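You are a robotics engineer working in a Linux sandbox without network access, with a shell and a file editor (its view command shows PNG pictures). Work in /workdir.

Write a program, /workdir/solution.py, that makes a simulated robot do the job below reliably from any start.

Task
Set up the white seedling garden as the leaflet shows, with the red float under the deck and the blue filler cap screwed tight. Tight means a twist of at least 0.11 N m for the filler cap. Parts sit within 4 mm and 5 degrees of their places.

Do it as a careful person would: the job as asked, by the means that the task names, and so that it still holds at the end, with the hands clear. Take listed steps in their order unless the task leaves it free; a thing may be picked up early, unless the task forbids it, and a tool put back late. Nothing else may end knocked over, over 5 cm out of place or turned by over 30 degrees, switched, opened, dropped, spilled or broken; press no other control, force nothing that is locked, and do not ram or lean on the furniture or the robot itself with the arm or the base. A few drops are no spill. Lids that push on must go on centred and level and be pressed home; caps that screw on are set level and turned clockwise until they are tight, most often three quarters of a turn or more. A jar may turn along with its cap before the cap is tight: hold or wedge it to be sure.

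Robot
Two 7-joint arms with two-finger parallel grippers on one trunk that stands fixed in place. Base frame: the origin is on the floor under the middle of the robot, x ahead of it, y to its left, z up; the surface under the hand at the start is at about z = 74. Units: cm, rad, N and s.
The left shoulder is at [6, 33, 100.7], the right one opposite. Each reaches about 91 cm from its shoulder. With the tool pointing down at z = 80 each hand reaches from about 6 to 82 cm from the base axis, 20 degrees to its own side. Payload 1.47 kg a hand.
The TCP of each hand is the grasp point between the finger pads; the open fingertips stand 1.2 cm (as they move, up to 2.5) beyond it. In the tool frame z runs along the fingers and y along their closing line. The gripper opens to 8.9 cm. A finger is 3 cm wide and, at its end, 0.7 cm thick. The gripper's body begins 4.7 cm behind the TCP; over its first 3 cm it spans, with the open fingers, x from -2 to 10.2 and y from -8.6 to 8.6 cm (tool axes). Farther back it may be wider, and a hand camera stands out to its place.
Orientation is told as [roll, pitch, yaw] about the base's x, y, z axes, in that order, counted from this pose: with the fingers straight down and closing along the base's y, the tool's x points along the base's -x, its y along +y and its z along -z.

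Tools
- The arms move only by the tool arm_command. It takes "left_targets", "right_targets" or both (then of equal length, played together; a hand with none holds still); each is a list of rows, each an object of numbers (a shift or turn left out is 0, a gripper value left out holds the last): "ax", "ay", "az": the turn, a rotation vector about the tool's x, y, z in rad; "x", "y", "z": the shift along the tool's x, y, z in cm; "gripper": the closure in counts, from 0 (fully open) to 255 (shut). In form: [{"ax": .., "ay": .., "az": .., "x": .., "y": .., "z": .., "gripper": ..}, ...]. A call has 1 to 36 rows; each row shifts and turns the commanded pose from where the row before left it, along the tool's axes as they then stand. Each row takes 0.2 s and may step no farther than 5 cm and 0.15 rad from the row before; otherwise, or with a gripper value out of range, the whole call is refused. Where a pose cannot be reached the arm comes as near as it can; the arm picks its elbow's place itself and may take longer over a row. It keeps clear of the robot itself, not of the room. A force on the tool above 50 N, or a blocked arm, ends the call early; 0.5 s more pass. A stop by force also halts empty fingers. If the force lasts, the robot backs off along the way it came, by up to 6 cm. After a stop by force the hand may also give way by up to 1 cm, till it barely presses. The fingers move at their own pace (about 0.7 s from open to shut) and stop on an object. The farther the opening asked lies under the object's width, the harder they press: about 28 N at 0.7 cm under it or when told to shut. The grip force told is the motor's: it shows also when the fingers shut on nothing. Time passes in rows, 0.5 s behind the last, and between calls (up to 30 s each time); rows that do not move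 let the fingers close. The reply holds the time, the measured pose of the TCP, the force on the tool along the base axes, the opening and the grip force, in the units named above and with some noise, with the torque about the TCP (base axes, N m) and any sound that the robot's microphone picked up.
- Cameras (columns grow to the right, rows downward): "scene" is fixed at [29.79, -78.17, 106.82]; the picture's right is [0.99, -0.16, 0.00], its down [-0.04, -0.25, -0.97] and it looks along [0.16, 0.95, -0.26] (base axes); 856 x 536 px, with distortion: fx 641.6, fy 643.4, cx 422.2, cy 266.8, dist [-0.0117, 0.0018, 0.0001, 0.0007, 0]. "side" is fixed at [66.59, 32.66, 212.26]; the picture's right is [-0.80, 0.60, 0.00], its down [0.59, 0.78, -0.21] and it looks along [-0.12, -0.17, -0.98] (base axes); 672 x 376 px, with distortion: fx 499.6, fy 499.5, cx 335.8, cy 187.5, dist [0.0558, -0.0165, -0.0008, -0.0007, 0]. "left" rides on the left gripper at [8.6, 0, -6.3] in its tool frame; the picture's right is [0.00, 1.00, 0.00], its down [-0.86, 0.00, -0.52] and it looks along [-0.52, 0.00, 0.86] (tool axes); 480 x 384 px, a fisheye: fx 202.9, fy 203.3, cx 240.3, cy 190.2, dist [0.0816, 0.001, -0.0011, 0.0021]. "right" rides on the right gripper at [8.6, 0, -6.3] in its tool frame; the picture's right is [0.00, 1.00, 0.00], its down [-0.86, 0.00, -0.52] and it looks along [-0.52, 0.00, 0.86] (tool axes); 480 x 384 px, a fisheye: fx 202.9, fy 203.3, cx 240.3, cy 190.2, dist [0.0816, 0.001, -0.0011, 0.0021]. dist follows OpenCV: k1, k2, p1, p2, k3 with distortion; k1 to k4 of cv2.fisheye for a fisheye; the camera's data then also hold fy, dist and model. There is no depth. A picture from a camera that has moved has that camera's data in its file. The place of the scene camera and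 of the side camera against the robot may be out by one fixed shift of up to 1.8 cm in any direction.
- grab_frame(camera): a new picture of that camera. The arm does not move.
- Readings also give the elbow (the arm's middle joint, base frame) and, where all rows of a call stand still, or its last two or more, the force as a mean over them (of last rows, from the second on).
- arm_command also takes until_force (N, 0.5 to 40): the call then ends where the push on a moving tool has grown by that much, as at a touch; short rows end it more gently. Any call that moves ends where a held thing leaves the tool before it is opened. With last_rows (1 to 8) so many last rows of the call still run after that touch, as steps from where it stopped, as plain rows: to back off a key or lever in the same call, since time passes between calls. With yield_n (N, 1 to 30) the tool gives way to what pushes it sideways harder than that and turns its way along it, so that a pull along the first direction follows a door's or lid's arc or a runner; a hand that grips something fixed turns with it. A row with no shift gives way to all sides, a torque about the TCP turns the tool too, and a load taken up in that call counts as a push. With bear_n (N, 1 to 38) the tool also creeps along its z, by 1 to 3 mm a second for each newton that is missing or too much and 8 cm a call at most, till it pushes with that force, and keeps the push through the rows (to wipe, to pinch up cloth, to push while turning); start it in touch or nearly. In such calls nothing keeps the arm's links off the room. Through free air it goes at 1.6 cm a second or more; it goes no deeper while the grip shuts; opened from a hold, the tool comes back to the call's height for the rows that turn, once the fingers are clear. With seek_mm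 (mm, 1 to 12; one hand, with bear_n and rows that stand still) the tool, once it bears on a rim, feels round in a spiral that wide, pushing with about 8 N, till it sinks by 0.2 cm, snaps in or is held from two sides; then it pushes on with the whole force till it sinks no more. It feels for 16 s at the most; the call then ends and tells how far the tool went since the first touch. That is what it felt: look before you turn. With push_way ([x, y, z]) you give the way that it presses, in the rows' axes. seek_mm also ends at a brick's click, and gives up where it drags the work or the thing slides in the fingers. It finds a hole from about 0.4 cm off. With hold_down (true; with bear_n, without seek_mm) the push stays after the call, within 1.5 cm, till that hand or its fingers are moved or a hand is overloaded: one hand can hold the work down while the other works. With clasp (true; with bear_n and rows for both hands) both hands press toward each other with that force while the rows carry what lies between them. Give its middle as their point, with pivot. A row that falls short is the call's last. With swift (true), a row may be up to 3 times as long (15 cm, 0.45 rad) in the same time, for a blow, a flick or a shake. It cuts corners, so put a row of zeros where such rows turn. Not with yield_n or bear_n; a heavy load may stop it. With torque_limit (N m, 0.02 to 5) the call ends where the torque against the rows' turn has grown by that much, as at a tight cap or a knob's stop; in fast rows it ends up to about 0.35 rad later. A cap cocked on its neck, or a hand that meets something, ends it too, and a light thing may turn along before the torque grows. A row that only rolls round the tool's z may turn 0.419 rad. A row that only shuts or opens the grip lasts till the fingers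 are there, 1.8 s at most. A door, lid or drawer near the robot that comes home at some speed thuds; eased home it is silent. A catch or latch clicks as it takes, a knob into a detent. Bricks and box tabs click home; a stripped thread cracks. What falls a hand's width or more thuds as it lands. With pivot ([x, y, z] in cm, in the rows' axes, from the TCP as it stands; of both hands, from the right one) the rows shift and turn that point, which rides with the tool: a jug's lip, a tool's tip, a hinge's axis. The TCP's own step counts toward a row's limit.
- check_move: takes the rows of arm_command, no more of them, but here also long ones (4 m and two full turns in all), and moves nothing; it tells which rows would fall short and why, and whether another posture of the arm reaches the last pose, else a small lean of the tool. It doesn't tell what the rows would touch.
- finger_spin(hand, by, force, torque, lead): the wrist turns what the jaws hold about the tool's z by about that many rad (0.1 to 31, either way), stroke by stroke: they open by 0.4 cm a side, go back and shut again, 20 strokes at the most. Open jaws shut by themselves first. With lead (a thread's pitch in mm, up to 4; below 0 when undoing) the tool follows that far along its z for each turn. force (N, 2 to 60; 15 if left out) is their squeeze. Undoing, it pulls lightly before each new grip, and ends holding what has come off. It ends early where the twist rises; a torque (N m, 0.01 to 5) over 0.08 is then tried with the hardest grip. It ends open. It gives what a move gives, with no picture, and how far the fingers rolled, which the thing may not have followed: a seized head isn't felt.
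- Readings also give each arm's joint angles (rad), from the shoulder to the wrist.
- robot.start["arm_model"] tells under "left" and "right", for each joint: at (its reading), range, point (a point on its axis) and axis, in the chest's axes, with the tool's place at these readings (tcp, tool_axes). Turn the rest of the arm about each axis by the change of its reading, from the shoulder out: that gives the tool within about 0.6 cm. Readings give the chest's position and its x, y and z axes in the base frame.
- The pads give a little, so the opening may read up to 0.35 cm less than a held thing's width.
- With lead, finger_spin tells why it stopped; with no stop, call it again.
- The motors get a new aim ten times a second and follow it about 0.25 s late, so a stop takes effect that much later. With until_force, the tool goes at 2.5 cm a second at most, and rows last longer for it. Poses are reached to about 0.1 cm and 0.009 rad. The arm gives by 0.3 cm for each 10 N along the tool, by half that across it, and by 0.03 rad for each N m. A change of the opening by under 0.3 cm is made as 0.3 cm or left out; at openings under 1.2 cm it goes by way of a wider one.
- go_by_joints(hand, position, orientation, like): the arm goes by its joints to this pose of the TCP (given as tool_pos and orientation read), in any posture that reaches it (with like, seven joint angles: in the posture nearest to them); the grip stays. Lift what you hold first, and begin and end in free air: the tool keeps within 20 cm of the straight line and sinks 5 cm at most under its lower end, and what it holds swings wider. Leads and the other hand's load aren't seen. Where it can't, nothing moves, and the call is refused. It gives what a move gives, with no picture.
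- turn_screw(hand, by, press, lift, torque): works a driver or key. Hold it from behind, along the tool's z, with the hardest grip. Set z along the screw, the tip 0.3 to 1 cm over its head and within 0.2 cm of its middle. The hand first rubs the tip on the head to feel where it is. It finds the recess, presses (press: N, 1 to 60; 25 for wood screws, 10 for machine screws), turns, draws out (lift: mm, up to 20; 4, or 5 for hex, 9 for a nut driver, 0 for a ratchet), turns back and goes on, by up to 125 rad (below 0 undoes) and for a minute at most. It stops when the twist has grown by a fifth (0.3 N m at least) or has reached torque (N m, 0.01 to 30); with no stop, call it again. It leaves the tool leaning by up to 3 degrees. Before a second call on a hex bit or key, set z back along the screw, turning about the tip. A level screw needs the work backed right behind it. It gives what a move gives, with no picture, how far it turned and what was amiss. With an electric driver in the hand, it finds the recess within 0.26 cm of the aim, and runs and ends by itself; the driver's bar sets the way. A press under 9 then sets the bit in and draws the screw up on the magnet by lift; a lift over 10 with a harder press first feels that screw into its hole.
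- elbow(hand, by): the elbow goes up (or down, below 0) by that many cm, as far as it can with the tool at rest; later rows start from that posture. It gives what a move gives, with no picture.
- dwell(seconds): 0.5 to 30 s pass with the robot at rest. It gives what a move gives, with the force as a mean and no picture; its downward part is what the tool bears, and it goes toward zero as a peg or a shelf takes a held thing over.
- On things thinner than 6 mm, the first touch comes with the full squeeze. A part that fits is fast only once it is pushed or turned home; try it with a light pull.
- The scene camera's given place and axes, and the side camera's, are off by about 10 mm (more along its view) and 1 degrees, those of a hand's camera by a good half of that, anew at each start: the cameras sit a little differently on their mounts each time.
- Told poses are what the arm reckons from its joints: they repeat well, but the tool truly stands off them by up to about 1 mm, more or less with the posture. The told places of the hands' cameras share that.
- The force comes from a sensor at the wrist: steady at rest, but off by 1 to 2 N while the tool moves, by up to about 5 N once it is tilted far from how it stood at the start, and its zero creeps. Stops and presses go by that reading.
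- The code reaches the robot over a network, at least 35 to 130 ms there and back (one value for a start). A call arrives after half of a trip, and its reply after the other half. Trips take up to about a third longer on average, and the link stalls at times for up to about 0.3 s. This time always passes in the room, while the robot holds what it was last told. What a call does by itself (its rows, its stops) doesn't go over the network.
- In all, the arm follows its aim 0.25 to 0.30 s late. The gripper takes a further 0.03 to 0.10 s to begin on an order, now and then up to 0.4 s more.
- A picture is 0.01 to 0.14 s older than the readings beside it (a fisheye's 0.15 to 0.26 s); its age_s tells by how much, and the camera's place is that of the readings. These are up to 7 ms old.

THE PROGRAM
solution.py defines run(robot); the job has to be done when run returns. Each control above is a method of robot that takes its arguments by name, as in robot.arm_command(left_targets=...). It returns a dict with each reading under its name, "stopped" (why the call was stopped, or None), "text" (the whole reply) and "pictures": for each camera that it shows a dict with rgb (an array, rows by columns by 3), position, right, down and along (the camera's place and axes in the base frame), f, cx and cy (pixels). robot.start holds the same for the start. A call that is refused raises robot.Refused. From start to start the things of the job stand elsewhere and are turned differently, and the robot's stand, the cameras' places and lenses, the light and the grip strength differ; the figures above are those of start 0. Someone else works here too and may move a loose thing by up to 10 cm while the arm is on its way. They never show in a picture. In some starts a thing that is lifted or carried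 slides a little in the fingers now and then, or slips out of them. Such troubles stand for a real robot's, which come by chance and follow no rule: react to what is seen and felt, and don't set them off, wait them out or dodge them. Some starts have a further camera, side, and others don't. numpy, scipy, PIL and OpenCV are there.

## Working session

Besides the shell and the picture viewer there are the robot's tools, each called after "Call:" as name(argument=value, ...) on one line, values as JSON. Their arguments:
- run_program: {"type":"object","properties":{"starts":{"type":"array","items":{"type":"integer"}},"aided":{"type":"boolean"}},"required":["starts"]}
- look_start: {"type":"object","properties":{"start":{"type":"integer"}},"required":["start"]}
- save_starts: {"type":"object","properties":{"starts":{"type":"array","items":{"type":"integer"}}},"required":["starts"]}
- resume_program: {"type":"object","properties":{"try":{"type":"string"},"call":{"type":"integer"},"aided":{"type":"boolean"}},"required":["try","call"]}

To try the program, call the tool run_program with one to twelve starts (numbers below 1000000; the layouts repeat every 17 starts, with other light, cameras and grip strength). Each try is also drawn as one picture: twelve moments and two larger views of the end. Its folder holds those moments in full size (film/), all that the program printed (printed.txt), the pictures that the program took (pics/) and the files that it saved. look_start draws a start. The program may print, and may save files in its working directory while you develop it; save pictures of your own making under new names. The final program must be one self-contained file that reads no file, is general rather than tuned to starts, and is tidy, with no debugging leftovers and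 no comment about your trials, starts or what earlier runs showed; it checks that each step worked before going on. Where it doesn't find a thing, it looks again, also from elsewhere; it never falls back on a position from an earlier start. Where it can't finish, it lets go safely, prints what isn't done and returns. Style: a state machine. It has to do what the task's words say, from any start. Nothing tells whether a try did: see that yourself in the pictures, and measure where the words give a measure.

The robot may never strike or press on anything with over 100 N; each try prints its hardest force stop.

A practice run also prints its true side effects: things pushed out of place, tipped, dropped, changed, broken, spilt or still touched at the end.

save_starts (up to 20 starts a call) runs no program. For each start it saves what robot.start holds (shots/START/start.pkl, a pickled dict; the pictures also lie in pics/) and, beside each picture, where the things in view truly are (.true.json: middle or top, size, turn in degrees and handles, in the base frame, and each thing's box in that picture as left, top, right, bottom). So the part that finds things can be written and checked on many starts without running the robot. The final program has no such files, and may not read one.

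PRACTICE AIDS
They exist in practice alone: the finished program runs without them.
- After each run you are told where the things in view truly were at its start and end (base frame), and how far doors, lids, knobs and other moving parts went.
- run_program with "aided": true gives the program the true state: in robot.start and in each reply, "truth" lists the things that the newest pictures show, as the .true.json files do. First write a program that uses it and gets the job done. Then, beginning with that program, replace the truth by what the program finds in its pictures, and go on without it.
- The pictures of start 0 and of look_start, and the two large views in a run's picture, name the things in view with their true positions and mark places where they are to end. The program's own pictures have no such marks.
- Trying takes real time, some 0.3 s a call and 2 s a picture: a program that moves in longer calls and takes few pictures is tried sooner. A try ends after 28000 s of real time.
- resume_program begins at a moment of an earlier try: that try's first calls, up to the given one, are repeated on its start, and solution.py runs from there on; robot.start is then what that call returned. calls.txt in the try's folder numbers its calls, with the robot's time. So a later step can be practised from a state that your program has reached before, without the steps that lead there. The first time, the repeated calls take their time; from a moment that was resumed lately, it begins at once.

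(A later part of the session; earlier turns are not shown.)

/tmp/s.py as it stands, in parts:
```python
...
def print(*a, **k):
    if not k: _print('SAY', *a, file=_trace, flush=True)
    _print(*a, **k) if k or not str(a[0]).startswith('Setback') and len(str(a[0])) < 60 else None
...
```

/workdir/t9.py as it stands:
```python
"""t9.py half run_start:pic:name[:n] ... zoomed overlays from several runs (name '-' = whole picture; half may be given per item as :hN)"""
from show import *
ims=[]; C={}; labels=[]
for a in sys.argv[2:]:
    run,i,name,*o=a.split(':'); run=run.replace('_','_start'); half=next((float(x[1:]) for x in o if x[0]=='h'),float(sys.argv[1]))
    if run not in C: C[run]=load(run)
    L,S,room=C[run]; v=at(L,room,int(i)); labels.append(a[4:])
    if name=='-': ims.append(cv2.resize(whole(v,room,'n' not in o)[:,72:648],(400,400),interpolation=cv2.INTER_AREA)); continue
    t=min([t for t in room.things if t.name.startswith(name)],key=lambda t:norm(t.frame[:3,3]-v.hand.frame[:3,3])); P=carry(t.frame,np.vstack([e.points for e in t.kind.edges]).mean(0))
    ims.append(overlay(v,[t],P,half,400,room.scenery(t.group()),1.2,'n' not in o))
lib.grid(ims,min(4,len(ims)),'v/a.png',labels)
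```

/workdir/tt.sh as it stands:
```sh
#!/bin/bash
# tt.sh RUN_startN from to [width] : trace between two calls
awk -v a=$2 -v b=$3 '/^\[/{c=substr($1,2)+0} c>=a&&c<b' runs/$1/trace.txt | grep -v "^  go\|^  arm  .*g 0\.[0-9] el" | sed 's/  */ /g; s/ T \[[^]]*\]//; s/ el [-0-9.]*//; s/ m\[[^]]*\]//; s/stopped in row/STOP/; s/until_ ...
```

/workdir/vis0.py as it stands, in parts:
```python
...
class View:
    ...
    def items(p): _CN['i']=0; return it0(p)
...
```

Call:
run_program(starts=[145,146,147,148,149,150,151,152,159,160,161,162])

```text
start 145: the program ran to its end; ended at 1175 s after 812 calls; force stops 0; side effects: none; picture: runs/039_start145/film.png
truly, at the start (base frame, cm): garden tank middle [56.8, -7.5, 77.5], turned -93.0 degrees; level float middle [30.8, -29.3, 78.1], turned 46.0 degrees; garden deck middle [34.5, -10.0, 75.1], turned -90.0 degrees; net cup middle [28.7, 16.0, 76.5], turned -47.0 degrees; seedling plug middle [32.5, 23.6, 76.6], turned -145.0 degrees; clear dome middle [47.9, 22.6, 76.3], turned -111.0 degrees; kale marker middle [49.0, -37.7, 77.5], turned -90.0 degrees; net cup middle [45.5, 14.0, 76.5], turned -90.0 degrees; seedling plug middle [37.1, 14.1, 76.6], turned -168.0 degrees; clear dome middle [47.8, 39.3, 76.3], turned -32.0 degrees; basil marker middle [54.0, -37.8, 77.5], turned -90.0 degrees; net cup middle [73.6, 33.3, 76.5], turned -16.0 degrees; seedling plug middle [55.4, 36.3, 76.6], turned -73.0 degrees; clear dome middle [58.0, 17.2, 76.3], turned 90.0 degrees; chard marker middle [44.0, -37.7, 77.5], turned -90.0 degrees; lamp post middle [60.6, -35.1, 83.5], turned -90.0 degrees
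truly, at the end (base frame, cm): garden tank middle [56.6, -7.3, 77.5], turned -93.0 degrees; level float middle [58.4, 4.7, 78.7], turned 103.0 degrees; garden deck middle [56.6, -7.3, 81.1], turned -93.0 degrees; net cup middle [57.9, -7.4, 79.2], turned -63.0 degrees; seedling plug middle [57.9, -7.4, 79.7], turned -176.0 degrees; clear dome middle [57.8, -7.5, 83.1], turned -158.0 degrees; kale marker middle [53.1, -0.3, 83.0], turned -92.0 degrees; net cup middle [58.1, -0.5, 79.2], turned -76.0 degrees; seedling plug middle [58.1, -0.6, 79.7], turned -155.0 degrees; clear dome middle [57.5, -14.2, 83.1], turned 162.0 degrees; basil marker middle [52.9, -7.1, 83.0], turned -93.0 degrees; net cup middle [57.5, -14.2, 79.2], turned -138.0 degrees; seedling plug middle [57.7, -14.2, 79.7], turned 164.0 degrees; clear dome middle [58.1, -0.5, 83.1], turned 74.0 degrees; chard marker middle [52.5, -14.0, 83.0], turned -93.0 degrees; lamp post middle [55.8, -23.6, 85.5], turned -85.0 degrees
The garden is set up.

start 146: the program ran to its end; ended at 1724 s after 1035 calls; force stops 0; side effects: none; picture: runs/039_start146/film.png
truly, at the start (base frame, cm): garden tank middle [63.3, -11.2, 77.5], turned -84.0 degrees; level float middle [39.1, -40.2, 78.1], turned 135.0 degrees; garden deck middle [38.7, -7.1, 75.1], turned -89.0 degrees; net cup middle [35.3, 16.5, 76.5], turned 53.0 degrees; seedling plug middle [44.0, 14.4, 76.6], turned -88.0 degrees; clear dome middle [39.0, 36.0, 76.3], turned 127.0 degrees; kale marker middle [52.9, -38.5, 77.5], turned -80.0 degrees; net cup middle [49.1, 26.0, 76.5], turned -172.0 degrees; seedling plug middle [50.0, 33.7, 76.6], turned -68.0 degrees; clear dome middle [75.5, 34.4, 76.3], turned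 -46.0 degrees; basil marker middle [57.8, -37.6, 77.5], turned -80.0 degrees; net cup middle [58.0, 16.6, 76.5], turned 5.0 degrees; seedling plug middle [67.5, 21.0, 76.6], turned -15.0 degrees; clear dome middle [62.5, 28.3, 76.3], turned 39.0 degrees; chard marker middle [47.9, -39.4, 77.5], turned -80.0 degrees; lamp post middle [63.8, -33.8, 83.5], turned -80.0 degrees
truly, at the end (base frame, cm): garden tank middle [62.8, -11.2, 77.5], turned -82.0 degrees; level float middle [62.4, 1.2, 78.7], turned 141.0 degrees; garden deck middle [62.8, -11.2, 81.1], turned -83.0 degrees; net cup middle [64.1, -11.0, 79.2], turned -93.0 degrees; seedling plug middle [64.1, -11.0, 79.7], turned 174.0 degrees; clear dome middle [64.9, -17.8, 83.1], turned -1.0 degrees; kale marker middle [58.2, -4.9, 83.0], turned -82.0 degrees; net cup middle [64.9, -17.8, 79.2], turned -145.0 degrees; seedling plug middle [65.0, -17.9, 79.7], turned 152.0 degrees; clear dome middle [64.2, -11.0, 83.1], turned -98.0 degrees; basil marker middle [59.1, -11.7, 83.0], turned -82.0 degrees; net cup middle [63.1, -4.4, 79.2], turned 4.0 degrees; seedling plug middle [63.0, -4.4, 79.7], turned -32.0 degrees; clear dome middle [63.1, -4.4, 83.1], turned 4.0 degrees; chard marker middle [60.0, -18.4, 83.0], turned -82.0 degrees; lamp post middle [65.0, -27.3, 85.5], turned -67.0 degrees
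Not done: dome in the middle

start 147: the program ran to its end; ended at 1011 s after 725 calls; force stops 0; side effects: none; picture: runs/039_start147/film.png
truly, at the start (base frame, cm): garden tank middle [68.5, 5.6, 77.5], turned -85.0 degrees; level float middle [47.8, -23.5, 78.1], turned -86.0 degrees; garden deck middle [44.0, 0.1, 75.1], turned 88.0 degrees; net cup middle [70.9, 29.7, 76.5], turned -70.0 degrees; seedling plug middle [65.7, 44.9, 76.6], turned 165.0 degrees; clear dome middle [51.2, 44.1, 76.3], turned 73.0 degrees; kale marker middle [58.6, -22.1, 77.5], turned -85.0 degrees; net cup middle [42.6, 28.0, 76.5], turned -80.0 degrees; seedling plug middle [44.4, 20.9, 76.6], turned -165.0 degrees; clear dome middle [41.3, 40.3, 76.3], turned 61.0 degrees; basil marker middle [63.6, -21.7, 77.5], turned -85.0 degrees; net cup middle [72.4, 52.9, 76.5], turned 92.0 degrees; seedling plug middle [52.6, 32.2, 76.6], turned 17.0 degrees; clear dome middle [57.6, 52.4, 76.3], turned 107.0 degrees; chard marker middle [53.6, -22.6, 77.5], turned -85.0 degrees; lamp post middle [69.9, -18.5, 83.5], turned -85.0 degrees
truly, at the end (base frame, cm): garden tank middle [68.5, 5.6, 77.5], turned -85.0 degrees; level float middle [68.6, 17.9, 78.7], turned -65.0 degrees; garden deck middle [68.5, 5.5, 81.1], turned -85.0 degrees; net cup middle [69.2, 12.3, 79.2], turned -80.0 degrees; seedling plug middle [70.2, -1.2, 79.7], turned -130.0 degrees; clear dome middle [69.1, 12.3, 83.1], turned 48.0 degrees; kale marker middle [64.2, 12.1, 83.0], turned -85.0 degrees; net cup middle [69.7, 5.7, 79.2], turned -94.0 degrees; seedling plug middle [69.2, 12.3, 79.7], turned -158.0 degrees; clear dome middle [69.6, 5.7, 83.1], turned -69.0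 degrees; basil marker middle [64.8, 5.2, 83.0], turned 95.0 degrees; net cup middle [70.2, -1.2, 79.2], turned 35.0 degrees; seedling plug middle [69.6, 5.8, 79.7], turned 1.0 degrees; clear dome middle [70.1, -1.1, 83.1], turned 97.0 degrees; chard marker middle [65.3, -1.5, 83.0], turned -85.0 degrees; lamp post middle [69.8, -10.7, 85.5], turned -85.0 degrees
The garden is set up.

start 148: the program ran to its end; ended at 1133 s after 773 calls; force stops 0; side effects: none; picture: runs/039_start148/film.png
truly, at the start (base frame, cm): garden tank middle [70.8, -5.7, 77.5], turned -91.0 degrees; level float middle [45.0, -33.5, 78.1], turned -44.0 degrees; garden deck middle [47.2, -5.0, 75.1], turned -89.0 degrees; net cup middle [51.3, 21.4, 76.5], turned -20.0 degrees; seedling plug middle [53.7, 39.5, 76.6], turned 63.0 degrees; clear dome middle [56.0, 31.7, 76.3], turned 50.0 degrees; kale marker middle [57.5, -32.8, 77.5], turned -80.0 degrees; net cup middle [88.8, 27.6, 76.5], turned -84.0 degrees; seedling plug middle [82.2, 21.1, 76.6], turned -158.0 degrees; clear dome middle [62.9, 42.1, 76.3], turned -177.0 degrees; basil marker middle [62.4, -31.9, 77.5], turned -80.0 degrees; net cup middle [69.2, 18.6, 76.5], turned 145.0 degrees; seedling plug middle [66.6, 28.4, 76.6], turned 19.0 degrees; clear dome middle [71.0, 40.9, 76.3], turned -152.0 degrees; chard marker middle [52.6, -33.7, 77.5], turned -80.0 degrees; lamp post middle [68.4, -28.1, 83.5], turned -80.0 degrees
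truly, at the end (base frame, cm): garden tank middle [70.8, -5.7, 77.5], turned -91.0 degrees; level float middle [72.2, 6.5, 78.7], turned -75.0 degrees; garden deck middle [70.8, -5.7, 81.1], turned -91.0 degrees; net cup middle [72.1, -5.6, 79.2], turned 10.0 degrees; seedling plug middle [72.0, -12.4, 79.7], turned -74.0 degrees; clear dome middle [72.0, 1.0, 83.1], turned 3.0 degrees; kale marker middle [67.2, 1.2, 83.0], turned -91.0 degrees; net cup middle [72.0, -12.4, 79.2], turned -86.0 degrees; seedling plug middle [72.1, 1.0, 79.7], turned -169.0 degrees; clear dome middle [72.0, -12.4, 83.1], turned 34.0 degrees; basil marker middle [67.1, -5.6, 83.0], turned -91.0 degrees; net cup middle [72.1, 1.0, 79.2], turned 88.0 degrees; seedling plug middle [72.0, -5.7, 79.7], turned -18.0 degrees; clear dome middle [72.1, -5.6, 83.1], turned 147.0 degrees; chard marker middle [67.0, -12.4, 83.0], turned -91.0 degrees; lamp post middle [70.6, -22.0, 85.5], turned -76.0 degrees
The garden is set up.

start 149: the program ran to its end; ended at 1131 s after 788 calls; force stops 0; side effects: none; picture: runs/039_start149/film.png
truly, at the start (base frame, cm): garden tank middle [72.6, 2.5, 77.5], turned -85.0 degrees; level float middle [53.5, -24.4, 78.1], turned -87.0 degrees; garden deck middle [48.3, 3.7, 75.1], turned -88.0 degrees; net cup middle [47.2, 26.6, 76.5], turned -141.0 degrees; seedling plug middle [66.0, 41.0, 76.6], turned 90.0 degrees; clear dome middle [73.6, 41.0, 76.3], turned 150.0 degrees; kale marker middle [63.7, -23.1, 77.5], turned -93.0 degrees; net cup middle [46.6, 40.2, 76.5], turned 103.0 degrees; seedling plug middle [72.4, 33.1, 76.6], turned 74.0 degrees; clear dome middle [61.9, 32.3, 76.3], turned 98.0 degrees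; basil marker middle [68.7, -23.4, 77.5], turned -93.0 degrees; net cup middle [71.1, 55.2, 76.5], turned 172.0 degrees; seedling plug middle [44.4, 49.4, 76.6], turned -149.0 degrees; clear dome middle [81.6, 42.7, 76.3], turned 95.0 degrees; chard marker middle [58.7, -22.9, 77.5], turned -93.0 degrees; lamp post middle [75.4, -21.1, 83.5], turned -93.0 degrees
truly, at the end (base frame, cm): garden tank middle [72.5, 2.5, 77.5], turned -86.0 degrees; level float middle [72.9, 14.8, 78.7], turned -140.0 degrees; garden deck middle [72.5, 2.5, 81.1], turned -86.0 degrees; net cup middle [73.3, 9.4, 79.2], turned -171.0 degrees; seedling plug middle [73.7, 2.7, 79.7], turned 69.0 degrees; clear dome middle [73.8, 2.8, 83.1], turned 94.0 degrees; kale marker middle [68.2, 9.1, 83.0], turned -86.0 degrees; net cup middle [73.7, 2.7, 79.2], turned 110.0 degrees; seedling plug middle [73.3, 9.4, 79.7], turned 46.0 degrees; clear dome middle [73.3, 9.4, 83.1], turned 63.0 degrees; basil marker middle [68.8, 2.3, 83.0], turned 94.0 degrees; net cup middle [74.1, -4.2, 79.2], turned 101.0 degrees; seedling plug middle [74.1, -4.2, 79.7], turned -136.0 degrees; clear dome middle [74.2, -4.2, 83.1], turned 82.0 degrees; chard marker middle [69.2, -4.5, 83.0], turned -86.0 degrees; lamp post middle [73.6, -13.7, 85.5], turned -86.0 degrees
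The garden is set up.

start 150: the program ran to its end; ended at 1072 s after 734 calls; force stops 0; side effects: none; picture: runs/039_start150/film.png
truly, at the start (base frame, cm): garden tank middle [67.0, -8.3, 77.5], turned -96.0 degrees; level float middle [49.6, -39.1, 78.1], turned -54.0 degrees; garden deck middle [43.4, -3.2, 75.1], turned -87.0 degrees; net cup middle [42.4, 19.5, 76.5], turned 170.0 degrees; seedling plug middle [88.9, 15.8, 76.6], turned -39.0 degrees; clear dome middle [50.6, 37.8, 76.3], turned -143.0 degrees; kale marker middle [59.8, -36.3, 77.5], turned -95.0 degrees; net cup middle [55.6, 27.1, 76.5], turned 86.0 degrees; seedling plug middle [47.0, 28.1, 76.6], turned 122.0 degrees; clear dome middle [60.5, 37.7, 76.3], turned 93.0 degrees; basil marker middle [64.7, -36.7, 77.5], turned -95.0 degrees; net cup middle [76.1, 15.9, 76.5], turned -85.0 degrees; seedling plug middle [55.4, 17.2, 76.6], turned -25.0 degrees; clear dome middle [79.9, 29.5, 76.3], turned 152.0 degrees; chard marker middle [54.8, -35.9, 77.5], turned -95.0 degrees; lamp post middle [71.5, -34.6, 83.5], turned -95.0 degrees
truly, at the end (base frame, cm): garden tank middle [66.8, -8.2, 77.5], turned -96.0 degrees; level float middle [69.2, 3.7, 78.7], turned -91.0 degrees; garden deck middle [66.8, -8.2, 81.1], turned -96.0 degrees; net cup middle [68.0, -8.2, 79.2], turned 58.0 degrees; seedling plug middle [67.9, -8.3, 79.7], turned -90.0 degrees; clear dome middle [67.1, -15.0, 83.1], turned 47.0 degrees; kale marker middle [63.7, -1.1, 83.0], turned -96.0 degrees; net cup middle [67.1, -15.0, 79.2], turned -29.0 degrees; seedling plug middle [67.1, -15.1, 79.7], turned -26.0 degrees; clear dome middle [67.9, -8.2, 83.1], turned -34.0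 degrees; basil marker middle [63.0, -7.8, 83.0], turned -96.0 degrees; net cup middle [68.8, -1.5, 79.2], turned -95.0 degrees; seedling plug middle [68.7, -1.6, 79.7], turned 9.0 degrees; clear dome middle [68.8, -1.5, 83.1], turned 85.0 degrees; chard marker middle [62.2, -14.5, 83.0], turned -96.0 degrees; lamp post middle [64.9, -24.4, 85.5], turned -81.0 degrees
The garden is set up.

start 151: the program ran to its end; ended at 1255 s after 942 calls; force stops 0; side effects: none; picture: runs/039_start151/film.png
truly, at the start (base frame, cm): garden tank middle [68.0, -7.9, 77.5], turned -87.0 degrees; level float middle [81.9, -31.0, 78.1], turned 82.0 degrees; garden deck middle [43.3, -13.3, 75.1], turned -90.0 degrees; net cup middle [69.3, 16.5, 76.5], turned 159.0 degrees; seedling plug middle [62.7, 34.3, 76.6], turned 91.0 degrees; clear dome middle [47.7, 23.5, 76.3], turned -73.0 degrees; kale marker middle [57.2, -32.5, 77.5], turned -90.0 degrees; net cup middle [57.6, 22.9, 76.5], turned -21.0 degrees; seedling plug middle [45.5, 35.1, 76.6], turned 1.0 degrees; clear dome middle [69.1, 27.4, 76.3], turned -146.0 degrees; basil marker middle [62.2, -32.4, 77.5], turned -90.0 degrees; net cup middle [39.8, 26.1, 76.5], turned 99.0 degrees; seedling plug middle [82.6, 36.1, 76.6], turned 90.0 degrees; clear dome middle [43.3, 44.5, 76.3], turned -72.0 degrees; chard marker middle [52.2, -32.5, 77.5], turned -90.0 degrees; lamp post middle [68.8, -29.7, 83.5], turned -90.0 degrees
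truly, at the end (base frame, cm): garden tank middle [68.1, -8.0, 77.5], turned -87.0 degrees; level float middle [68.6, 4.2, 78.7], turned 84.0 degrees; garden deck middle [68.1, -8.0, 81.1], turned -87.0 degrees; net cup middle [68.9, -1.2, 79.2], turned 116.0 degrees; seedling plug middle [68.9, -1.2, 79.7], turned 63.0 degrees; clear dome middle [69.1, -7.9, 83.1], turned 170.0 degrees; kale marker middle [64.0, -1.4, 83.0], turned -87.0 degrees; net cup middle [69.2, -7.9, 79.2], turned -72.0 degrees; seedling plug middle [69.6, -14.8, 79.7], turned -129.0 degrees; clear dome middle [68.9, -1.3, 83.1], turned -175.0 degrees; basil marker middle [64.3, -8.2, 83.0], turned -87.0 degrees; net cup middle [69.6, -14.8, 79.2], turned -51.0 degrees; seedling plug middle [69.2, -7.9, 79.7], turned 50.0 degrees; clear dome middle [69.6, -14.8, 83.1], turned 126.0 degrees; chard marker middle [64.6, -15.0, 83.0], turned -87.0 degrees; lamp post middle [68.8, -24.3, 85.5], turned -87.0 degrees
The garden is set up.

start 152: the program ran to its end; ended at 1117 s after 801 calls; force stops 0; side effects: none; picture: runs/039_start152/film.png
truly, at the start (base frame, cm): garden tank middle [62.6, -12.4, 77.5], turned -96.0 degrees; level float middle [43.3, -28.2, 78.1], turned 149.0 degrees; garden deck middle [38.5, -8.7, 75.1], turned -88.0 degrees; net cup middle [40.7, 17.4, 76.5], turned -168.0 degrees; seedling plug middle [34.2, 29.5, 76.6], turned 6.0 degrees; clear dome middle [42.0, 28.7, 76.3], turned 117.0 degrees; kale marker middle [53.4, -37.8, 77.5], turned -97.0 degrees; net cup middle [42.8, 37.6, 76.5], turned -105.0 degrees; seedling plug middle [73.3, 35.2, 76.6], turned 114.0 degrees; clear dome middle [68.6, 23.5, 76.3], turned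 68.0 degrees; basil marker middle [58.4, -38.4, 77.5], turned -97.0 degrees; net cup middle [57.8, 26.1, 76.5], turned -43.0 degrees; seedling plug middle [60.7, 17.0, 76.6], turned -172.0 degrees; clear dome middle [53.1, 12.6, 76.3], turned -7.0 degrees; chard marker middle [48.5, -37.2, 77.5], turned -97.0 degrees; lamp post middle [65.3, -36.6, 83.5], turned -97.0 degrees
truly, at the end (base frame, cm): garden tank middle [62.7, -12.4, 77.5], turned -96.0 degrees; level float middle [65.1, -0.4, 78.7], turned 113.0 degrees; garden deck middle [62.7, -12.5, 81.1], turned -96.0 degrees; net cup middle [64.6, -5.9, 79.2], turned 92.0 degrees; seedling plug middle [63.3, -19.3, 79.7], turned 93.0 degrees; clear dome middle [63.3, -19.2, 83.1], turned -22.0 degrees; kale marker middle [59.7, -5.3, 83.0], turned -96.0 degrees; net cup middle [63.2, -19.3, 79.2], turned 160.0 degrees; seedling plug middle [63.9, -12.5, 79.7], turned 75.0 degrees; clear dome middle [63.8, -12.5, 83.1], turned 18.0 degrees; basil marker middle [58.9, -12.0, 83.0], turned -95.0 degrees; net cup middle [63.8, -12.5, 79.2], turned -93.0 degrees; seedling plug middle [64.6, -5.9, 79.7], turned 161.0 degrees; clear dome middle [64.6, -5.9, 83.1], turned -28.0 degrees; chard marker middle [58.3, -18.8, 83.0], turned -96.0 degrees; lamp post middle [61.1, -28.7, 85.5], turned -95.0 degrees
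The garden is set up.

start 159: the program ran to its end; ended at 1149 s after 774 calls; force stops 0; side effects: none; picture: runs/039_start159/film.png
truly, at the start (base frame, cm): garden tank middle [73.2, 4.8, 77.5], turned -90.0 degrees; level float middle [45.2, -14.5, 78.1], turned -16.0 degrees; garden deck middle [50.7, 5.2, 75.1], turned -83.0 degrees; net cup middle [49.5, 33.4, 76.5], turned -163.0 degrees; seedling plug middle [52.9, 56.2, 76.6], turned -163.0 degrees; clear dome middle [65.2, 38.3, 76.3], turned -80.0 degrees; kale marker middle [59.3, -20.3, 77.5], turned -92.0 degrees; net cup middle [84.1, 43.4, 76.5], turned -158.0 degrees; seedling plug middle [73.4, 36.9, 76.6], turned -158.0 degrees; clear dome middle [53.3, 24.9, 76.3], turned 7.0 degrees; basil marker middle [64.3, -20.5, 77.5], turned -92.0 degrees; net cup middle [74.3, 27.5, 76.5], turned 96.0 degrees; seedling plug middle [64.8, 31.2, 76.6], turned -88.0 degrees; clear dome middle [54.6, 46.1, 76.3], turned 119.0 degrees; chard marker middle [54.3, -20.2, 77.5], turned -92.0 degrees; lamp post middle [71.0, -18.0, 83.5], turned -92.0 degrees
truly, at the end (base frame, cm): garden tank middle [73.3, 4.8, 77.5], turned -90.0 degrees; level float middle [74.5, 16.9, 78.7], turned -61.0 degrees; garden deck middle [73.3, 4.8, 81.1], turned -90.0 degrees; net cup middle [74.6, 4.7, 79.2], turned 109.0 degrees; seedling plug middle [74.6, -2.0, 79.7], turned 73.0 degrees; clear dome middle [74.5, 4.7, 83.1], turned -155.0 degrees; kale marker middle [69.6, 11.6, 83.0], turned -90.0 degrees; net cup middle [74.5, -2.1, 79.2], turned 153.0 degrees; seedling plug middle [74.5, 4.8, 79.7], turned -145.0 degrees; clear dome middle [74.5, 11.5, 83.1], turned -8.0 degrees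; basil marker middle [69.6, 4.8, 83.0], turned -90.0 degrees; net cup middle [74.5, 11.5, 79.2], turned 64.0 degrees; seedling plug middle [74.4, 11.5, 79.7], turned -86.0 degrees; clear dome middle [74.4, -2.1, 83.1], turned 179.0 degrees; chard marker middle [69.5, -2.1, 83.0], turned -90.0 degrees; lamp post middle [73.3, -11.5, 85.5], turned -120.0 degrees
The garden is set up.

start 160: the program ran to its end; ended at 1033 s after 739 calls; force stops 0; side effects: none; picture: runs/039_start160/film.png
truly, at the start (base frame, cm): garden tank middle [51.8, -9.8, 77.5], turned -86.0 degrees; level float middle [32.2, -36.8, 78.1], turned -26.0 degrees; garden deck middle [28.8, -13.9, 75.1], turned -89.0 degrees; net cup middle [23.2, 21.9, 76.5], turned -30.0 degrees; seedling plug middle [24.2, 7.1, 76.6], turned 22.0 degrees; clear dome middle [32.6, 12.7, 76.3], turned 173.0 degrees; kale marker middle [44.6, -37.8, 77.5], turned -84.0 degrees; net cup middle [47.0, 16.5, 76.5], turned -113.0 degrees; seedling plug middle [76.5, 18.6, 76.6], turned 75.0 degrees; clear dome middle [36.1, 24.0, 76.3], turned 157.0 degrees; basil marker middle [49.6, -37.3, 77.5], turned -84.0 degrees; net cup middle [52.5, 27.4, 76.5], turned 123.0 degrees; seedling plug middle [67.9, 28.3, 76.6], turned 134.0 degrees; clear dome middle [57.6, 35.9, 76.3], turned 8.0 degrees; chard marker middle [39.7, -38.3, 77.5], turned -84.0 degrees; lamp post middle [55.9, -33.9, 83.5], turned -84.0 degrees
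truly, at the end (base frame, cm): garden tank middle [51.3, -10.0, 77.5], turned -89.0 degrees; level float middle [52.2, 2.1, 78.7], turned 47.0 degrees; garden deck middle [51.3, -10.0, 81.1], turned -88.0 degrees; net cup middle [52.6, -16.8, 79.2], turned 162.0 degrees; seedling plug middle [52.3, -3.1, 79.7], turned 12.0 degrees; clear dome middle [52.3, -3.2, 83.1], turned 159.0 degrees; kale marker middle [47.3, -3.4, 83.0], turned -88.0 degrees; net cup middle [52.4, -3.2, 79.2], turned -140.0 degrees; seedling plug middle [52.5, -10.1, 79.7], turned 48.0 degrees; clear dome middle [52.5, -10.1, 83.1], turned 114.0 degrees; basil marker middle [47.6, -10.1, 83.0], turned -88.0 degrees; net cup middle [52.5, -10.1, 79.2], turned 76.0 degrees; seedling plug middle [52.7, -16.8, 79.7], turned 87.0 degrees; clear dome middle [52.6, -16.8, 83.1], turned -48.0 degrees; chard marker middle [47.6, -16.9, 83.0], turned -88.0 degrees; lamp post middle [51.7, -26.3, 85.5], turned -74.0 degrees
The garden is set up.

start 161: the program ran to its end; ended at 1034 s after 752 calls; force stops 0; side effects: none; picture: runs/039_start161/film.png
truly, at the start (base frame, cm): garden tank middle [64.6, -6.9, 77.5], turned -91.0 degrees; level float middle [46.4, -31.0, 78.1], turned 65.0 degrees; garden deck middle [42.3, -5.5, 75.1], turned -90.0 degrees; net cup middle [46.4, 18.4, 76.5], turned 6.0 degrees; seedling plug middle [45.0, 25.2, 76.6], turned 8.0 degrees; clear dome middle [42.7, 36.8, 76.3], turned -149.0 degrees; kale marker middle [57.0, -34.5, 77.5], turned -89.0 degrees; net cup middle [62.3, 21.5, 76.5], turned -140.0 degrees; seedling plug middle [39.1, 26.4, 76.6], turned -36.0 degrees; clear dome middle [78.3, 28.5, 76.3], turned 18.0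 degrees; basil marker middle [62.0, -34.4, 77.5], turned -89.0 degrees; net cup middle [51.5, 42.6, 76.5], turned -88.0 degrees; seedling plug middle [58.0, 34.1, 76.6], turned 71.0 degrees; clear dome middle [84.3, 37.8, 76.3], turned -96.0 degrees; chard marker middle [52.0, -34.5, 77.5], turned -89.0 degrees; lamp post middle [68.5, -31.5, 83.5], turned -89.0 degrees
truly, at the end (base frame, cm): garden tank middle [63.8, -6.5, 77.5], turned -92.0 degrees; level float middle [65.5, 5.6, 78.7], turned 48.0 degrees; garden deck middle [63.8, -6.6, 81.1], turned -92.0 degrees; net cup middle [65.0, -6.6, 79.2], turned 9.0 degrees; seedling plug middle [65.2, 0.0, 79.7], turned -7.0 degrees; clear dome middle [64.7, -13.4, 83.1], turned -119.0 degrees; kale marker middle [60.4, 0.4, 83.0], turned -92.0 degrees; net cup middle [65.2, 0.1, 79.2], turned -156.0 degrees; seedling plug middle [64.9, -6.6, 79.7], turned 30.0 degrees; clear dome middle [65.2, 0.1, 83.1], turned -13.0 degrees; basil marker middle [60.0, -6.4, 83.0], turned -92.0 degrees; net cup middle [64.7, -13.4, 79.2], turned 121.0 degrees; seedling plug middle [64.7, -13.4, 79.7], turned 160.0 degrees; clear dome middle [64.8, -6.6, 83.1], turned -142.0 degrees; chard marker middle [59.8, -13.2, 83.0], turned -92.0 degrees; lamp post middle [63.2, -22.8, 85.5], turned -77.0 degrees
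The garden is set up.

start 162: the program ran to its end; ended at 972 s after 725 calls; force stops 0; side effects: none; picture: runs/039_start162/film.png
truly, at the start (base frame, cm): garden tank middle [56.8, -7.5, 77.5], turned -93.0 degrees; level float middle [30.8, -29.3, 78.1], turned 46.0 degrees; garden deck middle [34.5, -10.0, 75.1], turned -90.0 degrees; net cup middle [28.7, 16.0, 76.5], turned -47.0 degrees; seedling plug middle [32.5, 23.6, 76.6], turned -145.0 degrees; clear dome middle [47.9, 22.6, 76.3], turned -111.0 degrees; kale marker middle [49.0, -37.7, 77.5], turned -90.0 degrees; net cup middle [45.5, 14.0, 76.5], turned -90.0 degrees; seedling plug middle [37.1, 14.1, 76.6], turned -168.0 degrees; clear dome middle [47.8, 39.3, 76.3], turned -32.0 degrees; basil marker middle [54.0, -37.8, 77.5], turned -90.0 degrees; net cup middle [73.6, 33.3, 76.5], turned -16.0 degrees; seedling plug middle [55.4, 36.3, 76.6], turned -73.0 degrees; clear dome middle [58.0, 17.2, 76.3], turned 90.0 degrees; chard marker middle [44.0, -37.7, 77.5], turned -90.0 degrees; lamp post middle [60.6, -35.1, 83.5], turned -90.0 degrees
truly, at the end (base frame, cm): garden tank middle [56.8, -7.5, 77.5], turned -93.0 degrees; level float middle [58.7, 4.6, 78.7], turned 117.0 degrees; garden deck middle [56.8, -7.4, 81.1], turned -93.0 degrees; net cup middle [58.0, -7.6, 79.2], turned 11.0 degrees; seedling plug middle [58.0, -7.6, 79.7], turned -176.0 degrees; clear dome middle [58.1, -7.6, 83.1], turned -146.0 degrees; kale marker middle [53.4, -0.5, 83.0], turned -93.0 degrees; net cup middle [58.4, -0.7, 79.2], turned -93.0 degrees; seedling plug middle [58.4, -0.8, 79.7], turned -173.0 degrees; clear dome middle [57.7, -14.2, 83.1], turned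 159.0 degrees; basil marker middle [53.0, -7.2, 83.0], turned -93.0 degrees; net cup middle [57.6, -14.3, 79.2], turned -152.0 degrees; seedling plug middle [57.6, -14.4, 79.7], turned 152.0 degrees; clear dome middle [58.5, -0.8, 83.1], turned 72.0 degrees; chard marker middle [52.7, -14.0, 83.0], turned -93.0 degrees; lamp post middle [56.0, -23.8, 85.5], turned -63.0 degrees
The garden is set up.
```

```bash
cd /workdir; ./sum.py 039 | cut -c1-260; grep -l "leant\|hardest" runs/039_*/trace.txt
```

```text
== 039_start145
  258 GRAS p49 net cup middle left tilt 0.15: SAY Setback: the net cup isn't where it was
  263 SEAR p55 net cup middle left tilt 0.15: PIN net cup True [32.04 12.82 77.21] lean 0.00
  329 AIM p65 net cup float left tilt 0.00: SAY Setback: the net cup seems to have slid in the fingers
  332 EXAMINE net cup float left tilt 0.00
  529 CHEC p107 dome middle left tilt 0.00: DOUBT dome 1
  554 AIM p113 dome float left tilt 0.00: SAY Setback: the dome seems to have slid in the fingers
  557 EXAMINE dome float left tilt 0.00
  811 FINI p167 lamp bar right tilt 0.00: SAY The garden is set up.
== 039_start146
  220 GRAS p43 net cup cap left tilt 0.38: SAY Setback: the net cup isn't where it was
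  225 SEAR p49 net cup cap left tilt 0.38: PIN net cup True [40.67 25.36 77.21] lean 0.00
  390 AIM p79 plug middle left tilt 0.15: SAY Setback: the plug seems to have slid in the fingers
  393 EXAMINE plug middle left tilt 0.15
  761 CHEC p158 lamp bar right tilt 0.00: DOUBT dome 3
  761 CHEC p158 lamp bar right tilt 0.00: SAY Setback: the dome isn't in its seat
  770 SEAR p164 lamp bar right tilt 0.00: PIN dome False [51.32 -49.21 76.25] lean 0.00
  770 SEAR p166 lamp bar right tilt 0.00: PIN dome True [64.07 5.91 82.93] lean 1.57
  801 CHOO p166 lamp bar right tilt 0.00: SAY No hand has a way to take the dome from where it seems to be.
  801 SEAR p172 lamp bar right tilt 0.00: PIN dome False [34.87 -54.26 76.53] lean 1.57
  801 SEAR p175 lamp bar right tilt 0.00: PIN dome False [66.63 -23.41 82.93] lean 1.57
  801 SEAR p181 lamp bar right tilt 0.00: PIN dome False [75.83 -7.92 82.93] lean 1.57
  801 SEAR p184 lamp bar right tilt 0.00: PIN dome True [65.15 -7.97 82.93] lean 1.57
  861 CHOO p184 lamp bar right tilt 0.00: SAY No hand has a way to take the dome from where it seems to be.
  861 SEAR p190 lamp bar right tilt 0.00: PIN dome False [77.6 -44.52 76.53] lean 1.57
  861 SEAR p193 lamp bar right tilt 0.00: PIN dome True [66.33 -26.56 82.93] lean 1.57
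  895 CHOO p193 lamp bar right tilt 0.00: SAY No hand has a way to take the dome from where it seems to be.
  895 SEAR p198 lamp bar right tilt 0.00: PIN dome True [64.25 -6.65 82.93] lean 1.57
  916 CHOO p198 lamp bar right tilt 0.00: SAY No hand has a way to take the dome from where it seems to be.
  916 SEAR p204 lamp bar right tilt 0.00: PIN dome False [77.62 -44.45 76.53] lean 1.57
  916 SEAR p207 lamp bar right tilt 0.00: PIN dome False [67.27 -13.6 82.93] lean 1.57
  916 SEAR p213 lamp bar right tilt 0.00: PIN dome False [79.13 -67.82 82.93] lean 1.57
  916 SEAR p216 lamp bar right tilt 0.00: PIN dome False [65.36 0.51 82.93] lean 1.57
  916 SEAR p222 lamp bar right tilt 0.00: PIN dome False [71.29 -22.24 82.93] lean 1.57
  916 SEAR p225 lamp bar right tilt 0.00: PIN dome True [68.49 -4.22 82.93] lean 1.57
  1006 CHOO p225 lamp bar right tilt 0.00: SAY No hand has a way to take the dome from where it seems to be.
  1006 SEAR p230 lamp bar right tilt 0.00: PIN dome True [75.39 -24.94 85.3] lean 1.89
  1030 APPR p231 dome right tilt 2.19 ASIDE: SAY Setback: the dome isn't where it was
  1034 FINI p231 dome right tilt 2.19 ASIDE: SAY Not done: dome in the middle
== 039_start147
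  724 FINI p145 lamp bar left tilt 0.15: SAY The garden is set up.
== 039_start148
  210 GRAS p43 net cup cap left tilt 0.60: SAY Setback: the net cup isn't where it was
  215 SEAR p50 net cup cap left tilt 0.60: PIN net cup True [81.45 31.89 77.21] lean 0.00
  298 CHEC p62 net cup middle left tilt 0.30: DOUBT net cup 1
  735 AIM p152 lamp bar right tilt 0.30: SAY Setback: the lamp bar seems to have slid in the fingers
  738 EXAMINE lamp bar right tilt 0.30
  772 FINI p161 lamp bar right tilt 0.30: SAY The garden is set up.
== 039_start149
  275 CHEC p53 net cup middle left tilt 0.30: DOUBT net cup 1
  purple marker right tilt 0.15: 3 tries
  659 AIM p132 post float right tilt 0.69: SAY Setback: the post met something over its seat
  666 EXAMINE post float right tilt 0.69
  686 EXAMINE post float right tilt 0.69
  post float right tilt 0.69: 2 tries
  787 FINI p160 lamp bar left tilt 0.60: SAY The garden is set up.
== 039_start150
  245 CHEC p47 net cup cap left tilt 0.38: DOUBT net cup 1
  733 FINI p147 lamp bar right tilt 0.00: SAY The garden is set up.
== 039_start151
  455 CHEC p53 net cup middle left tilt 0.30: DOUBT net cup 1
  502 GRAS p65 plug cap left tilt 0.45: SAY Setback: the plug isn't where it was
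  507 SEAR p71 plug cap left tilt 0.45: PIN plug True [39.55 40.41 77.77] lean 0.00
  941 FINI p155 lamp bar right tilt 0.00: SAY The garden is set up.
== 039_start152
  800 FINI p145 lamp bar right tilt 0.00: SAY The garden is set up.
== 039_start159
  247 CHEC p47 net cup cap left tilt 0.38: DOUBT net cup 1
  349 CHEC p69 plug cap left tilt 0.38: DOUBT plug 1
  524 APPR p105 green marker right tilt 0.45: SAY Setback: it found no way there; nothing moved
  527 SEAR p111 green marker right tilt 0.45: PIN green marker True [59.39 -20.37 77.56] lean 0.02
  724 DRAW lamp bar left tilt 0.00 DRAW
  773 FINI p156 lamp bar left tilt 0.78: SAY The garden is set up.
== 039_start160
  234 CHEC p47 net cup cap left tilt 0.30: DOUBT net cup 1
  467 CHEC p95 dome middle left tilt 0.00: DOUBT dome 1
  688 DRAW lamp bar right tilt 0.00 DRAW
  738 FINI p151 lamp bar right tilt 0.00: SAY The garden is set up.
== 039_start161
  372 CHEC p73 plug middle left tilt 0.15: DOUBT plug 1
  700 DRAW lamp bar right tilt 0.00 DRAW
  751 FINI p149 lamp bar right tilt 0.00: SAY The garden is set up.
== 039_start162
  724 FINI p145 lamp bar right tilt 0.00: SAY The garden is set up.
```

```bash
cd /workdir && ./tt.sh 039_start146 761 772 170 | head -60; python3 t9.py 6 039_146:156:dome 039_146:157:dome 039_146:158:dome 039_146:156:-:n 039_146:157:-:n 039_146:158:-:n 039_146:160:-:n 039_146:161:-:n
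```

```text
[761] CHECK t=1092
 pic 156
 fit tank 0.84 283 d [ 0.01 -0. 0. 0. 0. -0.11]
 pic 157
 pic 158
 fit tank 0.57 886 d [ 0.01 0.04 0. 0. 0. -0.01]
 fit float 0.77 61 d [-0.01 -0.09 -0.11 0.81 -0.06 -0. ]
 fit float 0.86 64 d [-0.02 -0.02 -0.28 2.13 -0.85 -0. ]
 fit dome 0.43 74 d [ 0.01 -0.02 -0.01 0.25 0.28 -0. ]
 fit dome 0.46 68 d [ 0.17 -0.29 -0.33 -3.62 -4.28 -0. ]
 fit dome 0.36 63 d [-0.07 -0.09 -0.12 0.07 0.07 0. ]
 fit dome 0.36 68 d [ 0.34 -0.05 0.07 6.91 3.04 -0. ]
 DOUBT dome 3
 fit dome 0.43 74 d [ 0.06 -0.06 -0.05 0.23 0.09 0. ]
 fit dome 0.38 59 d [ 0.05 -0.49 -0.16 2.13 0.48 0. ]
 fit green marker 0.72 114 d [-0.01 0. 0.02 -0.33 0.47 -0.32]
 fit green marker 0.71 116 d [-0.06 -0.01 0.03 -2.26 2.09 -2.93]
 fit purple marker 0.78 123 d [ 0. -0.06 -0.01 -0.04 0.63 -0.07]
 fit purple marker 0.79 126 d [-0.04 -0.08 -0.06 -0.58 3.43 -0.93]
 fit yellow marker 0.73 115 d [ 0.01 -0.06 -0.01 0.12 0.34 -0.22]
 fit yellow marker 0.74 117 d [-0.01 -0.07 -0.07 0.09 2.27 -1.04]
 fit post 0.82 59 d [ 0.01 0.01 0. 0.04 -0.01 -0. ]
 fit post 0.85 61 d [ 0.04 -0.06 -0. 1.46 0.49 -0. ]
 fit post 0.87 50 d [-0.04 0.01 0. 0.04 0.13 -0. ]
 fit post 0.89 51 d [-0.01 0.14 0. 0.37 0.17 -0. ]
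 fit lamp bar 0.48 238 d [-0.04 -0.02 0.09 0.03 -0.04 -0.01]
 fit lamp bar 0.48 240 d [-0.04 -0.01 0.11 0.95 -0.07 -0.02]
SAY Setback: the dome isn't in its seat
[770] RECOVER t=1108
[770] CHOOSE t=1108
[770] SEARCH t=1108
 pic 159
 pic 160
 pic 161
 best dome 0.53 65 d [ 0.21 0.6 1.79 0.72 0.65 -0. ] lean 0.02
 find dome lean 0.0 z 74 26[ 51.2 -49.2] 16[ 65. -29.] 7[84. 44.9]
 find dome lean 1.6 z 77 11[ 78.8 -27.8] 8[97.7 22.9] 8[84.7 43.4]
 find dome lean 3.1 z 79 6[ 75.8 -31.9] 3[80.6 13.2] 1[ 51.4 -48.4]
 find dome lean 0.0 z 80 15[ 67.8 -27.5]
 find dome lean 1.6 z 83 20[63.7 2. ] 19[ 65.4 -25.5] 11[60.9 2.6]
 find dome lean 3.1 z 85 7[ 67. -27.8] 7[ 69.5 -14.4]
 pic 162
 pic 163
 pic 164
 best dome 0.44 207 d [-0.11 -0.31 -0.42 4.2 5.46 0. ] lean 0.12
 best dome 0.42 196 d [-0.02 0.49 0.43 -4.2 -5.46 0.01] lean 0.00
 PIN dome False [ 51.32 -49.21 76.25] lean 0.00 
 pic 165
 pic 166
 best dome 0.50 99 d [ 2.9 -1.5 0.92 32.04 27.01 -128.97] lean 1.32
 best dome 0.51 138 d [ 0.11 0.14 2.35 30.09 125.09 -11.29] lean 1.57
 PIN dome True [64.07 5.91 82.93] lean 1.57 
```

View /workdir/v/a.png

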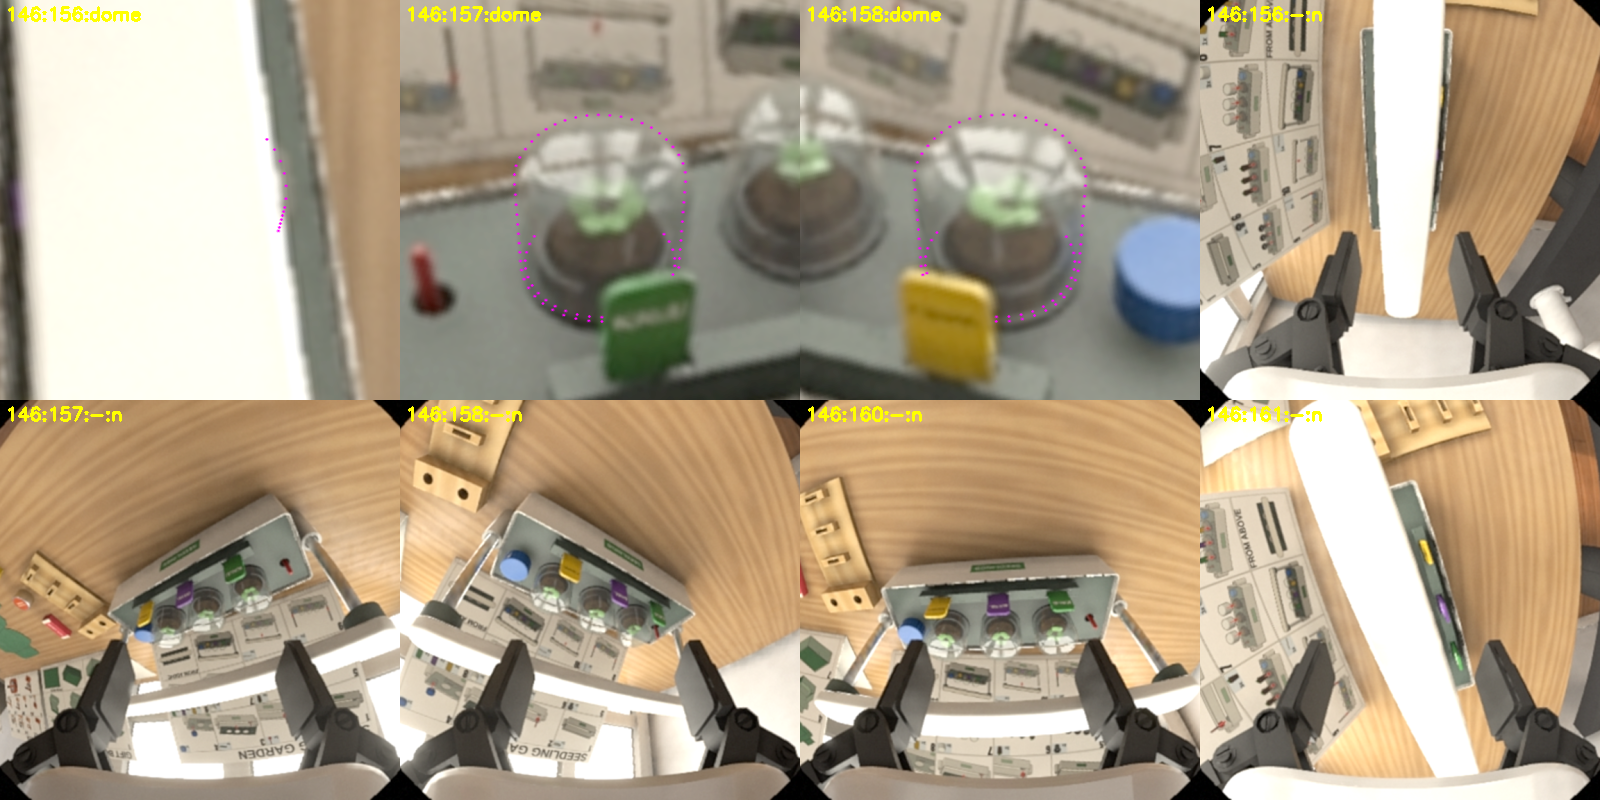

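```bash
cd /workdir && cat > a6.py <<'E'
"""shares of the stage-end and final checks"""
import glob,re,collections,numpy as np,sys
D=collections.defaultdict(list)
for f in sorted(sum((glob.glob(f'runs/{r}_*/trace.txt') for r in sys.argv[1:]),[])):
    T=open(f).read(); B=re.split(r'\n(?=\[\d+\] [A-Z])',T); checks=[b for b in B if re.match(r'\[\d+\] CHECK',b)]
    for b in checks:
        tail=b.split('fit tank')[-1]; n=b.count('  pic'); F=re.findall(r'fit (.*?) (\d\.\d\d) (\d+) d',tail); final='lamp bar' in tail and 'dome' in tail
        for (name,s,h),(_,s2,_) in zip(F[::2],F[1::2]): D[name.split()[-1],'final' if final else 'multi' if n>1 else 'one'].append((float(s),float(s2),f[8:17]))
for k,v in sorted(D.items()):
    s=np.array([a for a,_,_ in v]); print(k,len(v),np.percentile(s,[0,2,10,50]).round(2),[(a,b,c[-3:]) for a,b,c in sorted(v)[:3]])
E
python3 a6.py 032 039 030
```

```text
('bar', 'final') 32 [0.37 0.4  0.44 0.48] [(0.37, 0.38, '148'), (0.42, 0.42, '104'), (0.43, 0.43, '114')]
('cap', 'multi') 32 [0.87 0.88 0.88 0.92] [(0.87, 0.88, '152'), (0.88, 0.88, '104'), (0.88, 0.88, '119')]
('cup', 'multi') 119 [0.63 0.66 0.69 0.74] [(0.63, 0.64, '159'), (0.65, 0.65, '145'), (0.66, 0.66, '160')]
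('cup', 'one') 48 [0.58 0.6  0.62 0.66] [(0.58, 0.6, '116'), (0.6, 0.67, '161'), (0.61, 0.61, '150')]
('deck', 'multi') 32 [0.72 0.74 0.76 0.84] [(0.72, 0.73, '148'), (0.76, 0.76, '119'), (0.76, 0.76, '159')]
('dome', 'final') 96 [0.36 0.43 0.56 0.65] [(0.36, 0.36, '146'), (0.43, 0.38, '146'), (0.43, 0.46, '146')]
('dome', 'multi') 102 [0.54 0.58 0.61 0.66] [(0.54, 0.6, '145'), (0.57, 0.6, '113'), (0.58, 0.58, '113')]
('dome', 'one') 61 [0.57 0.63 0.66 0.72] [(0.57, 0.67, '160'), (0.63, 0.72, '114'), (0.63, 0.73, '117')]
('float', 'final') 32 [0.54 0.6  0.65 0.73] [(0.54, 0.69, '97/'), (0.64, 0.73, '120'), (0.65, 0.72, '103')]
('float', 'multi') 32 [0.82 0.83 0.84 0.87] [(0.82, 0.83, '104'), (0.83, 0.83, '159'), (0.84, 0.84, '148')]
('marker', 'final') 96 [0.58 0.62 0.67 0.76] [(0.58, 0.59, '148'), (0.58, 0.65, '148'), (0.62, 0.72, '100')]
('marker', 'multi') 32 [0.8  0.82 0.84 0.87] [(0.8, 0.81, '119'), (0.84, 0.84, '114'), (0.84, 0.84, '148')]
('marker', 'one') 64 [0.69 0.71 0.76 0.85] [(0.69, 0.62, '114'), (0.71, 0.76, '116'), (0.72, 0.77, '114')]
('plug', 'multi') 107 [0.56 0.58 0.63 0.69] [(0.56, 0.6, '116'), (0.58, 0.58, '116'), (0.58, 0.6, '159')]
('plug', 'one') 58 [0.45 0.46 0.53 0.64] [(0.45, 0.54, '113'), (0.46, 0.56, '159'), (0.47, 0.6, '124')]
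('post', 'final') 64 [0.68 0.71 0.76 0.82] [(0.68, 0.71, '150'), (0.71, 0.73, '118'), (0.72, 0.73, '151')]
('post', 'multi') 64 [0.58 0.63 0.68 0.75] [(0.58, 0.6, '123'), (0.63, 0.64, '148'), (0.64, 0.74, '159')]
('post', 'one') 32 [0.51 0.52 0.58 0.7 ] [(0.51, 0.54, '104'), (0.53, 0.62, '148'), (0.54, 0.63, '103')]
```

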